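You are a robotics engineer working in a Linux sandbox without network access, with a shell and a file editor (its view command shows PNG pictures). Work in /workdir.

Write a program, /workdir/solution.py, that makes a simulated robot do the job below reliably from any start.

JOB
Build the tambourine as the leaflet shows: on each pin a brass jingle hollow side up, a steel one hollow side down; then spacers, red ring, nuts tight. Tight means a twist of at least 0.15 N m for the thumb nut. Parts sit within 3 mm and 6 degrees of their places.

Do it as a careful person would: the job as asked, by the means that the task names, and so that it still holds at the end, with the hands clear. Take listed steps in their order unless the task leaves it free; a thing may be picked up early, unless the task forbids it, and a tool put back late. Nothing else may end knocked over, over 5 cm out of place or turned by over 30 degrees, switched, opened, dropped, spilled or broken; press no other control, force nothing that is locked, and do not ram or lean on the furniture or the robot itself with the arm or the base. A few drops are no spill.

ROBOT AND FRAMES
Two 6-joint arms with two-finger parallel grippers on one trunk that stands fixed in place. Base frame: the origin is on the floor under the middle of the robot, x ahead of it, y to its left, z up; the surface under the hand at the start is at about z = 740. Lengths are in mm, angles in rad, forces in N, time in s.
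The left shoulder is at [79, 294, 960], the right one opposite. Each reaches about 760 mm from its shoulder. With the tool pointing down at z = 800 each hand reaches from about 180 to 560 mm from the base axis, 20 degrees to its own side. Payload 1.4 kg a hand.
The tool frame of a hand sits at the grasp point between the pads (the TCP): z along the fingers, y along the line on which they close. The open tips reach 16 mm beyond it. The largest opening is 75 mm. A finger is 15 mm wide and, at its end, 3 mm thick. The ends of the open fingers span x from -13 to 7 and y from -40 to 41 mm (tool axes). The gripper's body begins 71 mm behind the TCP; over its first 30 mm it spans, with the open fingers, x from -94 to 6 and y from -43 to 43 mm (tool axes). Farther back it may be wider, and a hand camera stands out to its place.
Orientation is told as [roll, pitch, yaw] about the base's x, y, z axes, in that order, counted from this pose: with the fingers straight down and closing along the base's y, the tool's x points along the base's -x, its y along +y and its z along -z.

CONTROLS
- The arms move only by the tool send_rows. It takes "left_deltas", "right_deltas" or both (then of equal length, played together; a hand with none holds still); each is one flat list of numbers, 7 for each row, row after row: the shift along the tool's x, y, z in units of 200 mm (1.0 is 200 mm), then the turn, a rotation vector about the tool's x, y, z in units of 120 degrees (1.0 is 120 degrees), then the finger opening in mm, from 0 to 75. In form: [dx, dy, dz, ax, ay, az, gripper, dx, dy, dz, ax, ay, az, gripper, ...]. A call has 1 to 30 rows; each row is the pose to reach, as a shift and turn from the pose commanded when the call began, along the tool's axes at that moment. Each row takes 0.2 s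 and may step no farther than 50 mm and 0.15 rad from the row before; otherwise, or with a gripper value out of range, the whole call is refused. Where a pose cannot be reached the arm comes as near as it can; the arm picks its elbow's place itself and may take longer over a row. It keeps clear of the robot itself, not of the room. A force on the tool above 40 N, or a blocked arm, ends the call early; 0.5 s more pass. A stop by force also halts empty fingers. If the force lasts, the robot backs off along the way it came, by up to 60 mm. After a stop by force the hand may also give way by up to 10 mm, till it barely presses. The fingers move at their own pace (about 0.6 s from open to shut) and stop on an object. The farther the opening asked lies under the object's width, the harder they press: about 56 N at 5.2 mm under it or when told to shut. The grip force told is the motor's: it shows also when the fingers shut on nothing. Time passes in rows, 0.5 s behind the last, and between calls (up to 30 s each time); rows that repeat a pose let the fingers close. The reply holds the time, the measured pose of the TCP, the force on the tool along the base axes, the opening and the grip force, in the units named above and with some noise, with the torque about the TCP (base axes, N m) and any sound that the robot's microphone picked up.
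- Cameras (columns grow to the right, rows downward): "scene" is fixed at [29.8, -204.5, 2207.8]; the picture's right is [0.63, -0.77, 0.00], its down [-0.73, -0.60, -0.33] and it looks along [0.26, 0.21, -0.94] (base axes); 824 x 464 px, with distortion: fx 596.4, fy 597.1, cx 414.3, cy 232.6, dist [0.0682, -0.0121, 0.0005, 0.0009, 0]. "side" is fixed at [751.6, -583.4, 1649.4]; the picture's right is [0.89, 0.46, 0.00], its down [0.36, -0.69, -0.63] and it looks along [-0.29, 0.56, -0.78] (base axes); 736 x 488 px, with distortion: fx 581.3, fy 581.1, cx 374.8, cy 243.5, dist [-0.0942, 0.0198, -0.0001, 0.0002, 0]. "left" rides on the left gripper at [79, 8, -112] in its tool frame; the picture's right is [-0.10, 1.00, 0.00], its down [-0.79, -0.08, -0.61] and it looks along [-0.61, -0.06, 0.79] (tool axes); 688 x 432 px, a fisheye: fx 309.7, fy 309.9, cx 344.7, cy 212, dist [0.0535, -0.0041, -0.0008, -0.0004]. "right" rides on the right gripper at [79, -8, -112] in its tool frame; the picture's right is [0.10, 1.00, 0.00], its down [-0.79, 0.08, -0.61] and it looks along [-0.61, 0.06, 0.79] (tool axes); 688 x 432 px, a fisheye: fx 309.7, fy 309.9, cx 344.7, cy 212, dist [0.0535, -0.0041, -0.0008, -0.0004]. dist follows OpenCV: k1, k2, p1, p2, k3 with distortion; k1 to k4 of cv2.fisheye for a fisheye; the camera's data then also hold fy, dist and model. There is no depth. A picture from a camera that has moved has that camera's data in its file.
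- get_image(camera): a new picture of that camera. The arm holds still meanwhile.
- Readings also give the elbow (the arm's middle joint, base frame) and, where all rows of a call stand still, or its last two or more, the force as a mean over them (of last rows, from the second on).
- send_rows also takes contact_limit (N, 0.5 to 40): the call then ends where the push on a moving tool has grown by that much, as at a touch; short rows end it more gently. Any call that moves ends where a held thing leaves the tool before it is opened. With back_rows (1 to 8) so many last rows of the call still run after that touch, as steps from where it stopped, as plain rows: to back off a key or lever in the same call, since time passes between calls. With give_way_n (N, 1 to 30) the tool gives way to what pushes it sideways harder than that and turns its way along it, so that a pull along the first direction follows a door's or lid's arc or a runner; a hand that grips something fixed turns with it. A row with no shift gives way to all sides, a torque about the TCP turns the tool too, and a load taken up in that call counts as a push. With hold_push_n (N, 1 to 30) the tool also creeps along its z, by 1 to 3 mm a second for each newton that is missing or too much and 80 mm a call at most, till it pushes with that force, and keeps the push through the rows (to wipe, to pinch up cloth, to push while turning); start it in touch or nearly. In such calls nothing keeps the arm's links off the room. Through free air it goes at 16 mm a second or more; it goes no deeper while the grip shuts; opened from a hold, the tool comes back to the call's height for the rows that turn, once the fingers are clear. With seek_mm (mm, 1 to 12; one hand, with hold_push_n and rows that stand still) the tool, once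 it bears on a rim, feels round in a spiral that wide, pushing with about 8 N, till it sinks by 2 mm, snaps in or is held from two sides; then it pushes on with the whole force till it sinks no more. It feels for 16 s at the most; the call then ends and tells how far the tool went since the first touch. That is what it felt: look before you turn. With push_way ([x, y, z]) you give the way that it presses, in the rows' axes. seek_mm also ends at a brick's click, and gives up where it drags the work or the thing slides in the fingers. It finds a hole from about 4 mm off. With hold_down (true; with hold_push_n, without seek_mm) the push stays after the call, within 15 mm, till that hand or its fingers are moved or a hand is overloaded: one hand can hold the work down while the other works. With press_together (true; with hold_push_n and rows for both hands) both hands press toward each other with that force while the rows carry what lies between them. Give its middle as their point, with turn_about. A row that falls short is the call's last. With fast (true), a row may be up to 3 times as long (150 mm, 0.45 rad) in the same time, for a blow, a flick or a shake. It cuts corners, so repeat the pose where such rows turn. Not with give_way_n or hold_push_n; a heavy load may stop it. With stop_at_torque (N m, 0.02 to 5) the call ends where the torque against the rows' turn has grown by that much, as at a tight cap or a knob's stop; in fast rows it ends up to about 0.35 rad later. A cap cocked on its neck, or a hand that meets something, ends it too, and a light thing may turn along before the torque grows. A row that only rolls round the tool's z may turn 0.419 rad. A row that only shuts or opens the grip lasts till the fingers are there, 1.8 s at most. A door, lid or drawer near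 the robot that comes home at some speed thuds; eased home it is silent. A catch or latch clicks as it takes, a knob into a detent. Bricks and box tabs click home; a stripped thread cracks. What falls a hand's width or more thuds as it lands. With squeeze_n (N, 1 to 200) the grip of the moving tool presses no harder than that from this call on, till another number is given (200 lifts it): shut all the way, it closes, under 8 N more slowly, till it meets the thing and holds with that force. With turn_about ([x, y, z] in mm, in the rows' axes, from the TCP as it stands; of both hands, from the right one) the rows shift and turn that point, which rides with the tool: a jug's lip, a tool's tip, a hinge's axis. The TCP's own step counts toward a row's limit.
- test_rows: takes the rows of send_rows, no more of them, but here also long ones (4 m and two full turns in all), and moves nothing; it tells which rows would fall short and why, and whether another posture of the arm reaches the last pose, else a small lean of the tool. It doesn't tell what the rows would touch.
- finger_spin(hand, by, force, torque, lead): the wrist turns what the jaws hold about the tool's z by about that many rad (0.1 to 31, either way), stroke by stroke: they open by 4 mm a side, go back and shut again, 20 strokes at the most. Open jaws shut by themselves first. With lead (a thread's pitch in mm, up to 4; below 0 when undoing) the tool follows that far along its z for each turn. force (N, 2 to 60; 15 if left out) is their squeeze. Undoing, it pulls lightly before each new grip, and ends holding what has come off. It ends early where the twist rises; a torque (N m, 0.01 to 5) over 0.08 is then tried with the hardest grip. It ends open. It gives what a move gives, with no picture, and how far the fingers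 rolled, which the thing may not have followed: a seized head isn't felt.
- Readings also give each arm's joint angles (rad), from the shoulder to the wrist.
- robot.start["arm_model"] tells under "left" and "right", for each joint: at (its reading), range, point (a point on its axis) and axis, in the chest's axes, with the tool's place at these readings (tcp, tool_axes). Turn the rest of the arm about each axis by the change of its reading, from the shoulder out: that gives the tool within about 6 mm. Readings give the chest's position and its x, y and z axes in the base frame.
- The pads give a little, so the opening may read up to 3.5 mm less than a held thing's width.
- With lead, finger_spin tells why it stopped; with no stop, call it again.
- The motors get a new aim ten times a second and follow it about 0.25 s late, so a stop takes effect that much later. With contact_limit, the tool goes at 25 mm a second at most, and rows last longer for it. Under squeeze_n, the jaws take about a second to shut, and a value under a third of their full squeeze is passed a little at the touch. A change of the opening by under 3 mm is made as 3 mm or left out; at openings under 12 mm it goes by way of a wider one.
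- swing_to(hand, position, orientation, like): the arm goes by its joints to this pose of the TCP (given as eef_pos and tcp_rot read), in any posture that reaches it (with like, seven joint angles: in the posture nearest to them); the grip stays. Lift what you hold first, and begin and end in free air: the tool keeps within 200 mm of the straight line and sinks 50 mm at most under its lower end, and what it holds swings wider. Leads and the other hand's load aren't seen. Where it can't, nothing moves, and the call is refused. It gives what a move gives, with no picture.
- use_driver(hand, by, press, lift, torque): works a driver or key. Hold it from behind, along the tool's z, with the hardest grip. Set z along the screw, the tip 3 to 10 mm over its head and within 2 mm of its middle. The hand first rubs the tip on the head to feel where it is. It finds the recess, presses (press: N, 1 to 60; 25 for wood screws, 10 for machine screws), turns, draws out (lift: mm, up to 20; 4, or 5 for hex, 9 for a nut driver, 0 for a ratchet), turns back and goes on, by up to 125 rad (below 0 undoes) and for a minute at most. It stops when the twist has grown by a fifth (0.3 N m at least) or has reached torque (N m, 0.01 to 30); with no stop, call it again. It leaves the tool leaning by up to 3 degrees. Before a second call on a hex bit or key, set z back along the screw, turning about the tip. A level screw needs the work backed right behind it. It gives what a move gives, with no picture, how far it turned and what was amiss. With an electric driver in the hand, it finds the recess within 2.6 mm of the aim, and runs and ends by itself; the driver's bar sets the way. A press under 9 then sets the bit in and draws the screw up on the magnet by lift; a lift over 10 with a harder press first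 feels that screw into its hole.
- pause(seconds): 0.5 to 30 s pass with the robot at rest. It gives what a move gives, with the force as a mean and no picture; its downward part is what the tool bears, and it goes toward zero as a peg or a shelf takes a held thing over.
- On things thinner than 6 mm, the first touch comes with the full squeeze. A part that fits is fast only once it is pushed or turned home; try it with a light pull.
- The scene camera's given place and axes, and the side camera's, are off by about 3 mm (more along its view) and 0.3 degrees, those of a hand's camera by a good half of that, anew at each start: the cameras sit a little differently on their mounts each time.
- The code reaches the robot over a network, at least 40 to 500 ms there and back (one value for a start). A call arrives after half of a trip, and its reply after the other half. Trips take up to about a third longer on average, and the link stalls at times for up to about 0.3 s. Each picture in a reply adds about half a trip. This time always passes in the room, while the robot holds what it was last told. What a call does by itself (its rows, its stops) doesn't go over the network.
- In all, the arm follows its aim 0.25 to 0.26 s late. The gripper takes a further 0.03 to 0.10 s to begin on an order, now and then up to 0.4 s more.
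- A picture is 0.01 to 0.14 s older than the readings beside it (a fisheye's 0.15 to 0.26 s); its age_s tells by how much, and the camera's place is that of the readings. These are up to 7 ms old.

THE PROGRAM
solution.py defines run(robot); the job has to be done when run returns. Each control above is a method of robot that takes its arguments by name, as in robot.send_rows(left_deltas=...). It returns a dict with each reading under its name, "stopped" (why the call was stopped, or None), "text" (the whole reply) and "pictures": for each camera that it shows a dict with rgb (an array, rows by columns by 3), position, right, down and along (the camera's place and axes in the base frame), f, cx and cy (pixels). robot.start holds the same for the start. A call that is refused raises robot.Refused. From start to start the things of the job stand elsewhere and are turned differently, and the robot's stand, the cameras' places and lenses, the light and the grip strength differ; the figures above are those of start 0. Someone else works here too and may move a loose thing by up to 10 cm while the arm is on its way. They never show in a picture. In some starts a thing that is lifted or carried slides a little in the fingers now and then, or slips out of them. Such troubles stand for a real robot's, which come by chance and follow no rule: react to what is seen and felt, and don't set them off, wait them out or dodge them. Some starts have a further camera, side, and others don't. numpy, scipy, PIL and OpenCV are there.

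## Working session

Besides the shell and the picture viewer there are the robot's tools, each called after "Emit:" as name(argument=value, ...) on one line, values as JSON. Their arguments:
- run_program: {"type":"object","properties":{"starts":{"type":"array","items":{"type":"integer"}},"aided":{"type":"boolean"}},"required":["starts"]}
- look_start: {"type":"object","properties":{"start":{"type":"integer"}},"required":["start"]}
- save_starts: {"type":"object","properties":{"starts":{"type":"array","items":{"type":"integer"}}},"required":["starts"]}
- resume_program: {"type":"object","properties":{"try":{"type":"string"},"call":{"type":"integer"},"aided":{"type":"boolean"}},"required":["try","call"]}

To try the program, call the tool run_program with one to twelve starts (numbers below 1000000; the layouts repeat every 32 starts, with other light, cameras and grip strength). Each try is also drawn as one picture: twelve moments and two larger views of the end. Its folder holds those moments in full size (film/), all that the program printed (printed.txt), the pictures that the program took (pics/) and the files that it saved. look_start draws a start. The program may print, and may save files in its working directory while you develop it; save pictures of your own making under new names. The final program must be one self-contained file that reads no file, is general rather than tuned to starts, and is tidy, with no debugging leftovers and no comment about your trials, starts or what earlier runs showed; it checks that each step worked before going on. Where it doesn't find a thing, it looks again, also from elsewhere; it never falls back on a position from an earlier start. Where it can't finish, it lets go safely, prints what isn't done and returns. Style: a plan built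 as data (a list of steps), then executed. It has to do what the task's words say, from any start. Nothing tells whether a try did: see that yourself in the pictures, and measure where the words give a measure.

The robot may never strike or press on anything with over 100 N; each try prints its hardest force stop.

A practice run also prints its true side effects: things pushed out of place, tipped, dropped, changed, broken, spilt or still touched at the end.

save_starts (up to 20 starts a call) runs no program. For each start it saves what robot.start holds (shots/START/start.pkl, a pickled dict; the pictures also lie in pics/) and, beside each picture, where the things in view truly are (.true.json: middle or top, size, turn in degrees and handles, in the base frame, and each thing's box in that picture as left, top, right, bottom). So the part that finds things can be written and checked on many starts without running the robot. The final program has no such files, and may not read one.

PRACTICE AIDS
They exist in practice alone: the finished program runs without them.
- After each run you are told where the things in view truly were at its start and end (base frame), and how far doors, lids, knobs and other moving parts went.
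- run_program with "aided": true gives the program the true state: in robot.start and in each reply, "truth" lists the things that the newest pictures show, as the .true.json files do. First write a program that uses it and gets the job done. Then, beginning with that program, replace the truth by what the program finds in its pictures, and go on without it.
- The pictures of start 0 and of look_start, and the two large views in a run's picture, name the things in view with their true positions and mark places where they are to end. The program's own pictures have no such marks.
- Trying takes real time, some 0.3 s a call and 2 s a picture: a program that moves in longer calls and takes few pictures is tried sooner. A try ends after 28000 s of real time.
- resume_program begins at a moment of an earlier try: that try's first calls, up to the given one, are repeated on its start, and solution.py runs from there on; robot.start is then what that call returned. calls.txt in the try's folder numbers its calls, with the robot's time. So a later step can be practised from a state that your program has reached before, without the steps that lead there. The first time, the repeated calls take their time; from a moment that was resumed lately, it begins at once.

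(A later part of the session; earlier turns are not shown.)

```bash
cd /workdir; wc -l src/*.py dev/*.py; ls runs | tail -5; ls runs/030_start101 | head -50
```

```text
   114 src/10_geometry.py
    31 src/15_parts.py
    81 src/20_view.py
    63 src/25_spot.py
   297 src/30_fit.py
   339 src/40_arm.py
   258 src/50_bench.py
   309 src/60_job.py
   218 src/70_rings.py
   132 src/80_nuts.py
    69 src/90_plan.py
    32 dev/base.py
    24 dev/c1.py
    29 dev/c2.py
    29 dev/c3.py
    11 dev/c4.py
    10 dev/crop.py
    29 dev/d1.py
    12 dev/d10.py
     8 dev/d2.py
    12 dev/d3.py
    17 dev/d4.py
    18 dev/d5.py
    17 dev/d6.py
    23 dev/d7.py
    19 dev/d8.py
    31 dev/d9.py
    25 dev/ds.py
    25 dev/e1.py
    27 dev/e2.py
    25 dev/e3.py
    28 dev/e4.py
    17 dev/e5.py
    14 dev/e6.py
     7 dev/ed.py
    31 dev/f1.py
    28 dev/f2.py
    28 dev/f3.py
    27 dev/f4.py
    12 dev/f5.py
    63 dev/fit0.py
    14 dev/g1.py
    35 dev/kin.py
    35 dev/lib.py
    13 dev/mont.py
   164 dev/old_arm.py
     9 dev/plot.py
     8 dev/pp.py
     9 dev/pz.py
     7 dev/pz2.py
    24 dev/r1.py
    17 dev/r2.py
     7 dev/s1.py
    19 dev/s2.py
    14 dev/s3.py
     4 dev/st.py
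    25 dev/t1.py
    18 dev/t10.py
    13 dev/t11.py
    36 dev/t12.py
    26 dev/t2.py
    47 dev/t3.py
    23 dev/t4.py
    16 dev/t5.py
     8 dev/t6.py
    25 dev/t7.py
    16 dev/t8.py
    11 dev/t9.py
    22 dev/vis0.py
    66 dev/x1.py
    55 dev/x2.py
    16 dev/x3.py
    70 dev/x4.py
    15 dev/x5.py
     7 dev/x6.py
    14 dev/x7.py
    21 dev/x8.py
    16 dev/x9.py
    59 dev/xc.py
    14 dev/xr.py
  3607 total
027_start28
028_start28
029_start28
030_start101
030_start102
calls.txt
film
film.png
log.txt
pics
printed.txt
records.pkl
solution.py
state_1.pkl
state_10.pkl
state_11.pkl
state_2.pkl
state_3.pkl
state_4.pkl
state_5.pkl
state_6.pkl
state_7.pkl
state_8.pkl
state_9.pkl
state_home.pkl
```

```bash
cd /workdir; cat src/10_geometry.py src/15_parts.py src/20_view.py src/25_spot.py
```

```text
import copy
import itertools
from collections import namedtuple

import cv2
import numpy as np
from scipy.optimize import least_squares
from scipy.spatial.transform import Rotation

# ---------------------------------------------------------------------------------------- geometry

UP = np.array([0.0, 0.0, 1.0])
FINGERS_DOWN = np.diag([-1.0, 1.0, -1.0])
norm = np.linalg.norm


class Trouble(Exception):
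    """A step did not come out as it should."""


def turn(vector):
    """Rotation matrix of a rotation vector."""
    return cv2.Rodrigues(np.asarray(vector, float))[0]


def turn_of(matrix):
    """Rotation vector of a rotation matrix."""
    return Rotation.from_matrix(matrix).as_rotvec()


def attitude(heading, lean):
    """Tool axes with the fingers leaning from straight down toward the heading."""
    return turn(heading * UP) @ turn([0, -lean, 0]) @ FINGERS_DOWN


def ray(angle):
    """Level unit vector(s) at the given angle(s)."""
    angle = np.asarray(angle, float)
    return np.stack([np.cos(angle), np.sin(angle), 0 * angle], -1)


def bearing(vector):
    return np.arctan2(vector[1], vector[0])


def wrap(angle, period=2 * np.pi):
    return (angle + period / 2) % period - period / 2


def at_height(point, z):
    return np.array([point[0], point[1], z], float)


def gap(a, b):
    """Level distance between two points."""
    return float(np.hypot(a[0] - b[0], a[1] - b[1]))


class Chain:
    """Kinematics of one arm, from the robot's own model of it."""

    USED = [0, 1, 3, 4, 5, 6]
    WEIGHT = np.array([1, 1, 1, 200, 200, 200.0])

    def __init__(self, model, chest):
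        self.rest, self.range, points, axes = (
            np.array(model[key], float)[self.USED] for key in ("at", "range", "point", "axis"))
        self.points = points + chest
        self.axes = axes / norm(axes, axis=1)[:, None]
        self.tcp = np.array(model["tcp"]) + chest
        self.tool = Rotation.from_matrix(np.array(model["tool_axes"]).T).as_matrix()

    def frames(self, q):
        """Tool position and axes, and each joint's point and axis."""
        R, t = np.eye(3), np.zeros(3)
        points, axes = np.empty((6, 3)), np.empty((6, 3))
        for i in range(6):
            points[i], axes[i] = R @ self.points[i] + t, R @ self.axes[i]
            R = R @ turn(self.axes[i] * (q[i] - self.rest[i]))
            t = points[i] - R @ self.points[i]
        return R @ self.tcp + t, R @ self.tool, points, axes

    def pose(self, q):
        return self.frames(q)[:2]

    def load(self, q):
        """Roughly the torque (N m) that the arm's own weight puts on each joint."""
        p, R, points, axes = self.frames(q)
        torque = np.zeros(6)
        for place, joints in ((points[2], 2), (points[3], 3), (p - 120 * R[:, 2], 6)):
            arms = place - points[:joints]
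            torque[:joints] += (arms[:, 0] * axes[:joints, 1] - arms[:, 1] * axes[:joints, 0]) / 100
        return torque

    def jacobian(self, q, point=np.zeros(3)):
        """Position and axes at a point that rides with the tool, and their rates per joint."""
        p, R, points, axes = self.frames(q)
        p = p + R @ point
        return p, R, np.vstack([np.cross(axes, p - points).T, axes.T])

    def solve(self, p, R, q, margin=0.0):
        """Joint angles near q for the pose, and the miss that is left (mm)."""
        q, last = np.array(q, float), np.inf
        for count in range(40):
            here, axes, rates = self.jacobian(q)
            error = np.r_[p - here, turn_of(R @ axes.T)] * self.WEIGHT
            miss = norm(error)
            if miss < 0.01 or (count > 8 and last - miss < 0.002 * miss):
                break
            rates = rates * self.WEIGHT[:, None]
            step = np.linalg.solve(rates.T @ rates + 25 * np.eye(6), rates.T @ error)
            step *= min(1, 0.5 / np.abs(step).max())
            q, last = np.clip(q + step, self.range[:, 0] + margin, self.range[:, 1] - margin), miss
        return q, miss


# ------------------------------------------------------------------------------- the parts (in mm)

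TABLE = 740.0
WORKTOP = 165.0, 850.0, 720.0  # nearest and farthest x, and widest y, at which parts are looked for
BOARD = 10.0  # thickness of the board on which the jingles are kept
CROSSING = 850.0  # height at which a hand passes over everything
RING_OUT, RING_IN, BOLT_CIRCLE = 98.0, 76.0, 87.0
BLACK_HEIGHT, RED_HEIGHT = 12.0, 10.0
BLACK_BEVEL, RED_BEVEL = 1.5, 2.3
STUD_RADIUS, STUD_TOP = 3.0, 47.0
PIN_RADIUS, PIN_TOP = 1.5, 34.7
POST_STEP = 2 * np.pi / 9
STUDS, PINS = (0, 3, 6), (1, 2, 4, 5, 7, 8)
RED_SEAT = 28.0

# A round part's origin is the middle of the wall that the fingers hold. Its wall is twice `half` high and
# the lower mouth of its hole lies `mouth` above the origin. The origin lies `stored` above the table where
# the part is kept, `fallen` above it on the bare mat, and `seat` above it in the tambourine. Where it is kept,
# the fingertips may reach `room` below the origin. `tip` is the height of the post that it goes on; with its
# mouth `sink` lower than that, it is on the post.
Part = namedtuple("Part", "radius half mouth stored fallen seat room tip sink")
PARTS = {
    "brass jingle": Part(22.5, 0.9, -4.1, 22.1, 4.1, 16.2, 10.5, PIN_TOP, 4.0),
    "steel jingle": Part(22.5, 0.9, 2.6, 18.9, 0.9, 18.2, 8.0, PIN_TOP, 4.0),
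    "spacer": Part(8.0, 8.0, -8.0, 8.0, 8.0, 20.0, 5.0, STUD_TOP, 4.0),
    "nut": Part(11.6, 5.0, -9.5, 9.5, 9.5, 47.5, 6.0, STUD_TOP, 2.0),
}
# Height above the origin at which a part's hole shows, and the hole's radius.
EYES = {"brass jingle": (-3.7, 2.4), "steel jingle": (4.0, 2.4), "spacer": (7.8, 3.5), "nut": (5.6, 3.3)}


# ---------------------------------------------------------------------------------------- pictures

def sample(image, pixels):
    """Interpolated image values at an array (rows, columns, 2) of pixel positions."""
    pixels = pixels.astype(np.float32)
    return cv2.remap(image, pixels[..., 0], pixels[..., 1], cv2.INTER_LINEAR)


class View:
    """A picture with its camera's lens and place."""

    def __init__(self, picture):
        self.image = picture["rgb"].astype(np.float32)
        self.focal = np.array([picture["f"], picture["fy"]])
        self.middle = np.array([picture["cx"], picture["cy"]])
        self.dist = np.array(picture["dist"])
        self.fisheye = picture["model"] == "fisheye"
        self.p = np.array(picture["position"], float)
        self.R = Rotation.from_matrix(np.array([picture[k] for k in ("right", "down", "along")]).T).as_matrix()
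        self.free = np.zeros(self.image.shape[:2], np.float32)
        self.free[3:-3, 3:-3] = 1
        if self.fisheye:
            rows, columns = np.indices(self.free.shape)
            self.free[np.hypot(columns - self.middle[0], rows - self.middle[1]) > 335] = 0
        smooth = np.log(cv2.GaussianBlur(self.image, (0, 0), 0.8) + 6)
        green = smooth[..., 1] - smooth[..., 0]
        greens = green[(green > 0.17) & (self.free > 0)]
        self.matness = green / (np.median(greens) if greens.size > 500 else 0.35)

    def pixels(self, points):
        """Where points of the base frame lie in the picture."""
        X, k = (points - self.p) @ self.R, self.dist
        if self.fisheye:
            r = np.hypot(X[..., 0], X[..., 1]) + 1e-9
            t = np.minimum(np.arctan2(r, X[..., 2]), 1.8)
            scale = t * np.polyval([*k[3::-1], 1], t * t) / r
            return X[..., :2] * scale[..., None] * self.focal + self.middle
        x, y = X[..., 0] / X[..., 2], X[..., 1] / X[..., 2]
        r2 = np.minimum(x * x + y * y, 1.5)
        scale = np.polyval([k[4], k[1], k[0], 1], r2)
        return np.stack([x * scale + 2 * k[2] * x * y + k[3] * (r2 + 2 * x * x),
                         y * scale + 2 * k[3] * x * y + k[2] * (r2 + 2 * y * y)], -1) * self.focal + self.middle

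    def told_in(self, frame):
        """The same picture with its camera's place told in another frame (position, axes)."""
        view = copy.copy(self)
        view.p, view.R = frame[1].T @ (self.p - frame[0]), frame[1].T @ self.R
        return view

    def cover(self, mask, corners, margin):
        """Blank out in the mask what a convex body with these corners hides."""
        pairs = (corners[:, None] + corners[None]) / 2
        hull = cv2.convexHull(np.round(self.pixels(pairs.reshape(-1, 3))).astype(np.int32))
        cv2.fillConvexPoly(mask, hull, 0)
        cv2.polylines(mask, [hull], True, 0, 2 * margin + 1)


def gripper_bodies(opening):
    """Corners (tool frame) of the convex parts of the gripper: two fingers and the rail."""
    half = opening / 2
    finger = np.array([[x, half + y, z] for x, y, z in (
        (7, 0, 17), (7, 3, 17), (-5, 0, 17), (-5, 3, 17), (8, 0, -62), (8, 25, -62), (8, 22, -48),
        (-72, 0, -62), (-72, 25, -62))], float)
    wide = max(half + 25, 45)
    rail = np.array([[x, y, z] for x in (-94, 8) for y in (-wide, wide) for z in (-65, -100)], float)
    return [finger, finger * [1, -1, 1], rail]


def plan_view(view, layer, centre, z, half, step):
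    """A layer of the picture drawn onto the level plane z: values, their visibility, and the points."""
    grid = np.arange(-half, half + 1e-6, step)
    points = np.stack(np.broadcast_arrays(centre[0] + grid[:, None], centre[1] + grid[None], z), -1)
    pixels = view.pixels(points)
    return sample(layer, pixels), sample(view.free, pixels), points


def radii(half, step):
    grid = np.arange(-half, half + 1e-6, step)
    return np.hypot(grid[:, None], grid[None])


# ------------------------------------------------------------------------- spotting things roughly

def ramp(value, none, full):
    return np.clip((value - none) / (full - none), 0, 1).astype(np.float32)


def colours(view):
    """How much each pixel looks like each material, from 0 to 1."""
    smooth = np.log(cv2.GaussianBlur(view.image, (0, 0), 0.6) + 6)
    yellow, level, matness = smooth[..., 1] - smooth[..., 2], smooth[..., 1], view.matness
    mat = ramp(matness, 0.4, 0.7) * ramp(matness, 2.2, 1.6)
    wide = max(view.image.shape) / 30
    level = level - cv2.GaussianBlur(level * mat + 1e-3 * np.median(level), (0, 0), wide) / cv2.GaussianBlur(
        mat + 1e-3, (0, 0), wide)
    plain = ramp(matness, 0.75, 0.45) * ramp(matness, -0.7, -0.35) * ramp(yellow, 0.45, 0.3)
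    red = ramp(matness, -1.0, -2.0) * ramp(yellow, 1.0, 0.7)
    brass = ramp(yellow, 0.65, 0.95) * ramp(matness, 0.3, 0)
    wood = ramp(matness, 0.1, -0.25) * ramp(yellow, 0.25, 0.38) * (1 - brass) * (1 - red)
    return {"mat": mat, "red": red, "brass": brass, "ground": np.maximum(mat, wood),
            "dark": ramp(level, -0.5, -0.85) * (1 - red) * (1 - brass), "pale": plain * ramp(level, -0.75, -0.45),
            "dull": np.maximum(plain * ramp(level, 0.1, -0.3), ramp(level, -0.7, -1.0) * (1 - red) * (1 - brass))}


# kind: height seen, its colour and radii, the colour and radii of its surroundings
LOOKS = {
    "pin ring": (8, "dull", (79, 95), "mat", (50, 70)),
    "red ring": (8, "red", (79, 95), "mat", (50, 70)),
    "brass jingle": (21, "brass", (5, 19), "ground", (29, 39)),
    "steel jingle": (21, "pale", (5, 19), "ground", (29, 39)),
    "spacer": (9, "pale", (0, 7), "mat", (17, 25)),
    "nut": (11, "dark", (0, 9), "mat", (20, 28)),
}


def spot(view, kind, centre, reach, least=0.4):
    """Places within reach of the centre where the picture shows such a thing, the likeliest first."""
    height, colour, core, ground, around = LOOKS[kind]
    step = 4.0 if "ring" in kind else 2.0
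    if not hasattr(view, "colours"):
        view.colours = colours(view)
    size = np.ceil(max(core[1], around[1]) / step) * step
    layers = np.dstack([view.colours[colour], view.colours[ground]])
    layers, free, points = plan_view(view, layers, centre, TABLE + height, reach + size, step)
    score, r = 1.0, radii(size, step)
    for index, (inner, outer) in enumerate((core, around)):
        kernel = (r >= inner) & (r <= outer)
        kernel = (kernel / kernel.sum()).astype(np.float32)
        seen = cv2.filter2D(free, -1, kernel, borderType=cv2.BORDER_CONSTANT)
        share = cv2.filter2D(layers[..., index] * free, -1, kernel, borderType=cv2.BORDER_CONSTANT) / np.maximum(
            seen, 0.25 if "ring" in kind else 0.6)
        score = score * (share if index == 0 else np.clip(share, 0, 1) ** (4 if ground == "mat" else 2))
    score = cv2.GaussianBlur(score * (norm(points[..., :2] - centre[:2], axis=2) < reach), (0, 0), 1)
    score *= (points[..., 0] > WORKTOP[0]) & (points[..., 0] < WORKTOP[1]) & (np.abs(points[..., 1]) < WORKTOP[2])
    places = []
    while score.max() > least:
        best = points[np.unravel_index(score.argmax(), score.shape)]
        near = norm(points - best, axis=2)
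        weights = np.clip(score - 0.7 * score.max(), 0, None) * (near < 10)
        places.append((at_height((points * weights[..., None]).sum((0, 1)) / weights.sum(), TABLE), score.max()))
        score[near < 1.2 * core[1] + 10] = 0
    return places
```

```bash
cd /workdir; cat src/30_fit.py
```

```text
# ------------------------------------------------------------------------ fitting outlines to edges

class Pose:
    """Place and axes of a part (origin on its axis, z along it), and how well a picture bears it out."""

    def __init__(self, t, R=np.eye(3), share=0.0, count=0, weight=None):
        self.t, self.R = np.array(t, float), R
        self.share, self.count, self.weight = share, count, weight

    def place(self, points):
        return points @ self.R.T + self.t

    def post(self, index, z):
        """Point at height z on one of the nine posts or holes of a ring."""
        return self.place(BOLT_CIRCLE * ray(index * POST_STEP) + z * UP)

    @property
    def yaw(self):
        return bearing(self.R[:, 0])


def wall_outline(eye, radius, low, high, bevel, facing=1, count=120):
    """Outline of a round wall with rounded edges, seen from the eye: points, tangents, outward directions, weights.

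    Where the wall itself is in view its foot bounds it. A wall that mirrors the mat shows no foot
    (low is None): there the top edge serves, for the rough fit alone.
    """
    out = ray(np.arange(count) * 2 * np.pi / count)
    along = np.cross(UP, out)
    outward = facing * np.cross(along, eye - radius * out - high * UP)
    outward /= norm(outward, axis=1)[:, None]
    top = outward[:, 2] > 0
    heights = np.where(top, high - bevel, high - bevel if low is None else low + bevel)
    points = (radius - facing * bevel) * out + heights[:, None] * UP + bevel * outward
    return points, along, outward, np.where(top, 1.0, 0.0 if low is None else 0.3)


def join(*outlines):
    return tuple(np.concatenate(column) for column in zip(*outlines))


def ring_outline(low=None, top=BLACK_HEIGHT, bevel=BLACK_BEVEL, hidden=()):
    """Outline of a ring, less what lies behind the level discs (middle, radius) in `hidden`."""
    def outline(eye):
        edges = join(wall_outline(eye, RING_OUT, low, top, bevel, 1, 240),
                     wall_outline(eye, RING_IN, low, top, bevel, -1, 190))
        points, shown = edges[0], np.ones(len(edges[0]), bool)
        for middle, radius in hidden:
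            passing = points + (eye - points) * ((middle[2] - points[:, 2]) / (eye[2] - points[:, 2]))[:, None]
            shown &= norm(passing - middle, axis=1) > radius
        return tuple(column[shown] for column in edges)

    return outline


RED_OUTLINE = ring_outline(0.0, RED_HEIGHT, RED_BEVEL)


def black_edge(inside, outside, inside_matness, outside_matness):
    return (outside_matness > 0.55) & (inside_matness < 0.7 * outside_matness) & (inside_matness > -0.6)


def red_edge(inside, outside, inside_matness, outside_matness):
    return (inside_matness < -1.2) & (outside_matness > 0.4 * inside_matness)


def find_edges(view, points, along, outward, reach, test):
    """Search across the outline, reach pixels each way, for the edge that passes the colour test."""
    start = view.pixels(points)
    tangent = view.pixels(points + 0.5 * along) - start
    tangent /= norm(tangent, axis=1)[:, None] + 1e-9
    normal = tangent[:, ::-1] * [1, -1]
    normal *= np.sign((normal * (view.pixels(points + 0.5 * outward) - start)).sum(1))[:, None]
    offsets = np.arange(-reach - 3, reach + 3.01, 0.5)
    line = start[:, None] + normal[:, None] * offsets[:, None]
    colour = sum(sample(view.image, line + k * tangent[:, None]) for k in (-1, 0, 1)) / 3
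    matness, free = sample(view.matness, line), sample(view.free, line) > 0.99
    x = np.arange(-5, 6) / 2
    slope = (x * np.exp(-x * x / 1.5)).astype(np.float32)
    change = cv2.filter2D(colour, -1, slope[None] / slope[slope > 0].sum())
    if test is steel_edge:  # steel mirrors light and dark, so only the change of hue tells its edge
        change = 2 * (change - change.mean(2, keepdims=True))
    strength = norm(change, axis=2)
    inside, outside = np.s_[:, 1:-11], np.s_[:, 11:-1]
    middle, before, after = strength[:, 6:-6], strength[:, 5:-7], strength[:, 7:-5]
    seen = free[inside] & free[outside]
    good = seen & (middle >= before) & (middle >= after) & (middle > 8) & test(
        colour[inside], colour[outside], matness[inside], matness[outside])
    score = good * middle / (1 + (offsets[6:-6] / (reach + 1)) ** 2)
    best = np.arange(len(start)), score.argmax(1)
    shift = offsets[6:-6][best[1]] + 0.25 * (before[best] - after[best]) / np.minimum(
        before[best] - 2 * middle[best] + after[best], -1e-6)
    return start + normal * shift[:, None], normal, good[best], seen[:, seen.shape[1] // 2]


def adjust(view, points, pixels, normals, weights, pose, prior, spread, scale):
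    """Move the pose so that its points lie on the measured edges, held to the prior by its spread."""
    R, t = pose.R, pose.t
    for _ in range(5):
        arms = points @ R.T
        here = view.pixels(arms + t)
        misses = ((here - pixels) * normals).sum(1)
        rates = np.stack([((view.pixels(arms + t + 0.1 * e) - here) * normals).sum(1) / 0.1
                          for e in np.eye(3)], 1)
        rates = np.hstack([np.cross(arms, rates), rates])
        w = weights / (1 + (misses / scale) ** 2) / (2 * scale) ** 2
        weight = rates.T @ (rates * w[:, None])
        away = np.r_[turn_of(R @ prior.R.T), t - prior.t]
        step = -np.linalg.solve(weight + np.diag(spread ** -2.0), rates.T @ (w * misses) + away / spread ** 2)
        R, t = turn(step[:3]) @ R, t + step[3:]
    return Pose(t, R, weight=weight), misses


def fit(view, outline, test, prior, spread, reaches, start=None, extra=None, fixed=()):
    """Fit a part's outline to the picture with narrowing searches. spread: three in rad, three in mm."""
    pose, spread = start or prior, np.array(spread, float)
    for reach in reaches:
        points, along, outward, weights = outline((view.p - pose.t) @ pose.R)
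        pixels, normals, found, seen = find_edges(
            view, pose.place(points), along @ pose.R.T, outward @ pose.R.T, reach, test)
        if found.sum() + 3 * len(fixed) < 6:
            return Pose(prior.t, prior.R)
        marks = points[found], pixels[found], normals[found], np.maximum(weights[found], 0.3 * (reach > 5))
        marks = join(marks, *fixed, *(extra(view, pose) if extra and reach < 3 else ()))
        pose, misses = adjust(view, *marks, pose, prior, spread, max(0.35, reach / 5))
    close = np.abs(misses[:found.sum()]) < 1.0
    pose.count = int((close & (weights[found] > 0)).sum())
    pose.share = (weights[found] * close).sum() / max(weights[seen | found].sum(), 1)
    return pose


def post_profile(view, pose, index, reach, bare=14.0):
    """How well a post of the pin ring shows at sideways offsets (mm) from its expected place."""
    radius, heights = (STUD_RADIUS, np.linspace(37, 45, 9)) if index in STUDS else (
        PIN_RADIUS, np.arange(bare, 31.1))
    axis = np.array([pose.post(index, z) for z in heights])
    side = np.cross(pose.R[:, 2], axis[0] - view.p)
    side /= norm(side)
    offsets = np.arange(-reach - 5, reach + 5.01, 0.125)
    line = view.pixels(axis[:, None] + side * offsets[:, None])
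    rows = sample(view.free, line).min(1) > 0.99
    if rows.sum() < 7 or norm(line[0, 0] - line[-1, 0]) < 0.3 * np.ptp(heights):
        return None
    x = np.arange(-8, 9) / 8
    slope = (x * np.exp(-x * x / 0.18)).astype(np.float32)
    edges = np.sqrt(norm(cv2.filter2D(sample(view.image, line[rows]), -1, slope[None]), axis=2)).mean(0)
    n = round(8 * radius)
    score = np.roll(edges, n) + np.roll(edges, -n) - 0.7 * (np.roll(edges, n + 8) + np.roll(edges, -n - 8))
    return offsets[40:-40], score[40:-40], heights[rows].mean(), side


def post_marks(view, pose, posts=range(9), bare=14.0):
    """The posts' sideways places in the picture, as marks for the fit."""
    marks = []
    for index in posts:
        profile = post_profile(view, pose, index, 1.8, bare)
        if profile and 0 < profile[1].argmax() < len(profile[0]) - 1 and profile[1].max() > 4:
            offsets, score, z, side = profile
            point = pose.post(index, z) + side * offsets[score.argmax()]
            pixel = view.pixels(point)
            upward = view.pixels(point + pose.R[:, 2]) - pixel
            marks.append(([BOLT_CIRCLE * ray(index * POST_STEP) + z * UP], [pixel],
                          [upward[::-1] * [1, -1] / norm(upward)], [4.0]))
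    return marks


def turn_to_posts(view, pose, posts=range(9), bare=14.0):
    """The pose turned about its axis till its posts lie on those in the picture, and how well they show."""
    best, fine = (0.0, 0.0), np.radians(np.arange(-5, 5.01, 0.2))
    for coarse in np.radians(np.arange(-60, 60, 10)):
        trial, total = Pose(pose.t, pose.R @ turn(coarse * UP)), 0 * fine
        for index in posts:
            profile = post_profile(view, trial, index, 8, bare)
            if profile:
                offsets, score, _, side = profile
                shifts = BOLT_CIRCLE * fine * (trial.R @ ray(index * POST_STEP + np.pi / 2) @ side)
                total += np.interp(shifts, offsets, score) * (1.5 if index in STUDS else 1)
        best = max(best, (total.max(), coarse + fine[total.argmax()]))
    return Pose(pose.t, pose.R @ turn(best[1] * UP)), best[0]


def hole_patch(view, pose, index, top):
    """How dark the red ring's face is round one of its holes, and the points of that patch."""
    grid = np.arange(-6.5, 6.6, 0.5)
    local = np.stack(np.broadcast_arrays(grid[:, None], grid[None], 0), -1)
    points = pose.post(index, top) + local @ pose.R.T
    pixels, r = view.pixels(points), norm(local, axis=2)
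    if sample(view.free, pixels).min() < 0.99:
        return None
    colour = sample(view.image, pixels)
    red = colour[..., 0] - colour[..., 1]
    face = np.median(red[r > 5.5])
    return (np.clip(1 - red / face, 0, 1) * (r < 6.5), points) if face > 15 else None


def hole_marks(view, pose, holes=range(9), top=RED_HEIGHT):
    """The middles of the red ring's holes in the picture, as marks for the fit."""
    marks = []
    for index in holes:
        patch = hole_patch(view, pose, index, top)
        weights = np.clip(patch[0] - 0.35, 0, 0.3) if patch else np.zeros(1)
        if weights.sum() > 8:
            pixel = view.pixels((patch[1] * weights[..., None]).sum((0, 1)) / weights.sum())
            marks.append(([BOLT_CIRCLE * ray(index * POST_STEP) + top * UP] * 2, [pixel] * 2, np.eye(2), [4.0] * 2))
    return marks


def turn_to_holes(view, pose):
    """The red ring's pose turned till its holes lie on those in the picture, and how surely the wide ones do."""
    angles = np.arange(720) * np.pi / 360
    pixels = view.pixels(pose.place(np.array([r * ray(angles) + RED_HEIGHT * UP for r in (85, 86, 87, 88, 89)])))
    colour = sample(view.image, pixels).mean(0)
    red = colour[:, 0] - colour[:, 1]
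    face = np.median([np.roll(red, shift) for shift in range(-14, 15, 2)], axis=0)
    dark = (1 - red / np.maximum(face, 10)) * (sample(view.free, pixels).min(0) > 0.99) * (face > 15)
    folded = dark.reshape(9, 80).sum(0)
    phase = sum(np.roll(folded, shift) for shift in range(-3, 4)).argmax() * np.pi / 360
    pose = Pose(pose.t, pose.R @ turn(phase * UP))
    patches = {index: hole_patch(view, pose, index, RED_HEIGHT) for index in range(9)}
    areas = {index: (patch[0] > 0.5).sum() / 4 for index, patch in patches.items() if patch}
    excess = np.zeros(3)
    for index, area in areas.items():
        excess[index % 3] += area - np.mean([areas[k % 9] for k in (index - 1, index + 1) if k % 9 in areas] or [area])
    say("holes", np.round(list(areas.values())), list(areas), excess)  # DEV
    return Pose(pose.t, pose.R @ turn(excess.argmax() * POST_STEP * UP)), (excess.max() - np.median(excess)) / 20


def bead_outline(eye):
    """Where a steel jingle's rounded rim stops showing as steel: on the near side it mirrors the ground."""
    out = ray(np.arange(120) * np.pi / 60)
    points, along = (PARTS["steel jingle"].radius - 1) * out, np.cross(UP, out)
    sight = (eye - points) / norm(eye - points, axis=1)[:, None]
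    outward = np.cross(along, sight)
    outward /= norm(outward, axis=1)[:, None]
    return points + outward * (0.8 - 0.45 * (out * sight).sum(1))[:, None], along, outward, np.ones(len(out))


def part_outline(kind):
    """Outline of a small round part: the edges of its wall, and the wall's flanks where it is tall."""
    radius, half = PARTS[kind][:2]
    radius, half, bevel = (radius, half, 0.0) if "jingle" in kind else (radius - 0.1, half - 0.1, 1.1)

    def outline(eye):
        points, along, outward, _ = wall_outline(eye, radius, -half, half, bevel, 1, int(40 + 3.5 * radius))
        edges = points, along, outward, np.ones(len(points))
        if "jingle" in kind or norm(eye[:2]) < 3 * radius:
            return edges
        out = np.repeat(ray(bearing(eye) + np.arccos(radius / norm(eye[:2])) * np.array([1, -1])), 6, axis=0)
        heights = np.tile(np.linspace(-0.7, 0.7, 6), 2)[:, None] * half
        return join(edges, (radius * out + heights * UP, 0 * out + UP, out, np.ones(12)))

    return bead_outline if kind == "steel jingle" else outline


def eye_marks(view, pose, height, radius, reach=2.0):
    """The middle of a small part's hole in the picture, as a mark for the fit."""
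    step, size = 0.25, np.ceil(radius + 1.4)
    grid = np.arange(-reach - size, reach + size + 1e-6, step)
    points = pose.place(np.stack(np.broadcast_arrays(grid[:, None], grid[None], height), -1))
    pixels = view.pixels(points)
    colour, r = np.log(sample(view.image, pixels) + 20), radii(size, step)
    inner, outer = (r < radius - 0.3), (r > radius + 0.3) & (r < size)
    kernel = (inner / inner.sum() - outer / outer.sum()).astype(np.float32)
    n = round(size / step)
    score = norm(cv2.filter2D(colour, -1, kernel), axis=2)[n:-n, n:-n]
    weights = np.clip(score - 0.8 * score.max(), 0, None)
    if score.max() < 0.15 or weights[1:-1, 1:-1].sum() < 0.97 * weights.sum():
        return []
    pixel = view.pixels((points[n:-n, n:-n] * weights[..., None]).sum((0, 1)) / weights.sum())
    return [([height * UP] * 2, [pixel] * 2, np.eye(2), [10.0] * 2)]


def yellowness(colour):
    return np.log((colour[..., 1] + 6) / (colour[..., 2] + 6))


def brass_edge(inside, outside, inside_matness, outside_matness):
    return (yellowness(inside) > 0.3) & (yellowness(inside) > yellowness(outside) + 0.12) & (inside_matness < 0.5)


def steel_edge(inside, outside, inside_matness, outside_matness):
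    plain = (yellowness(inside) < 0.45) & (inside_matness > -0.6) & (inside_matness < 0.8)
    return plain & (np.ptp(outside, axis=-1) > np.ptp(inside, axis=-1) + 6)


def spacer_edge(inside, outside, inside_matness, outside_matness):
    return ((inside[..., 0] > 1.1 * outside[..., 0]) | (outside_matness < 0.3)
            | (outside_matness > inside_matness + 0.25)) & (np.abs(inside_matness) < 1.0)


def nut_edge(inside, outside, inside_matness, outside_matness):
    return inside.max(-1) < 0.65 * outside.max(-1)


EDGES = {"brass jingle": brass_edge, "steel jingle": steel_edge, "spacer": spacer_edge, "nut": nut_edge}
```

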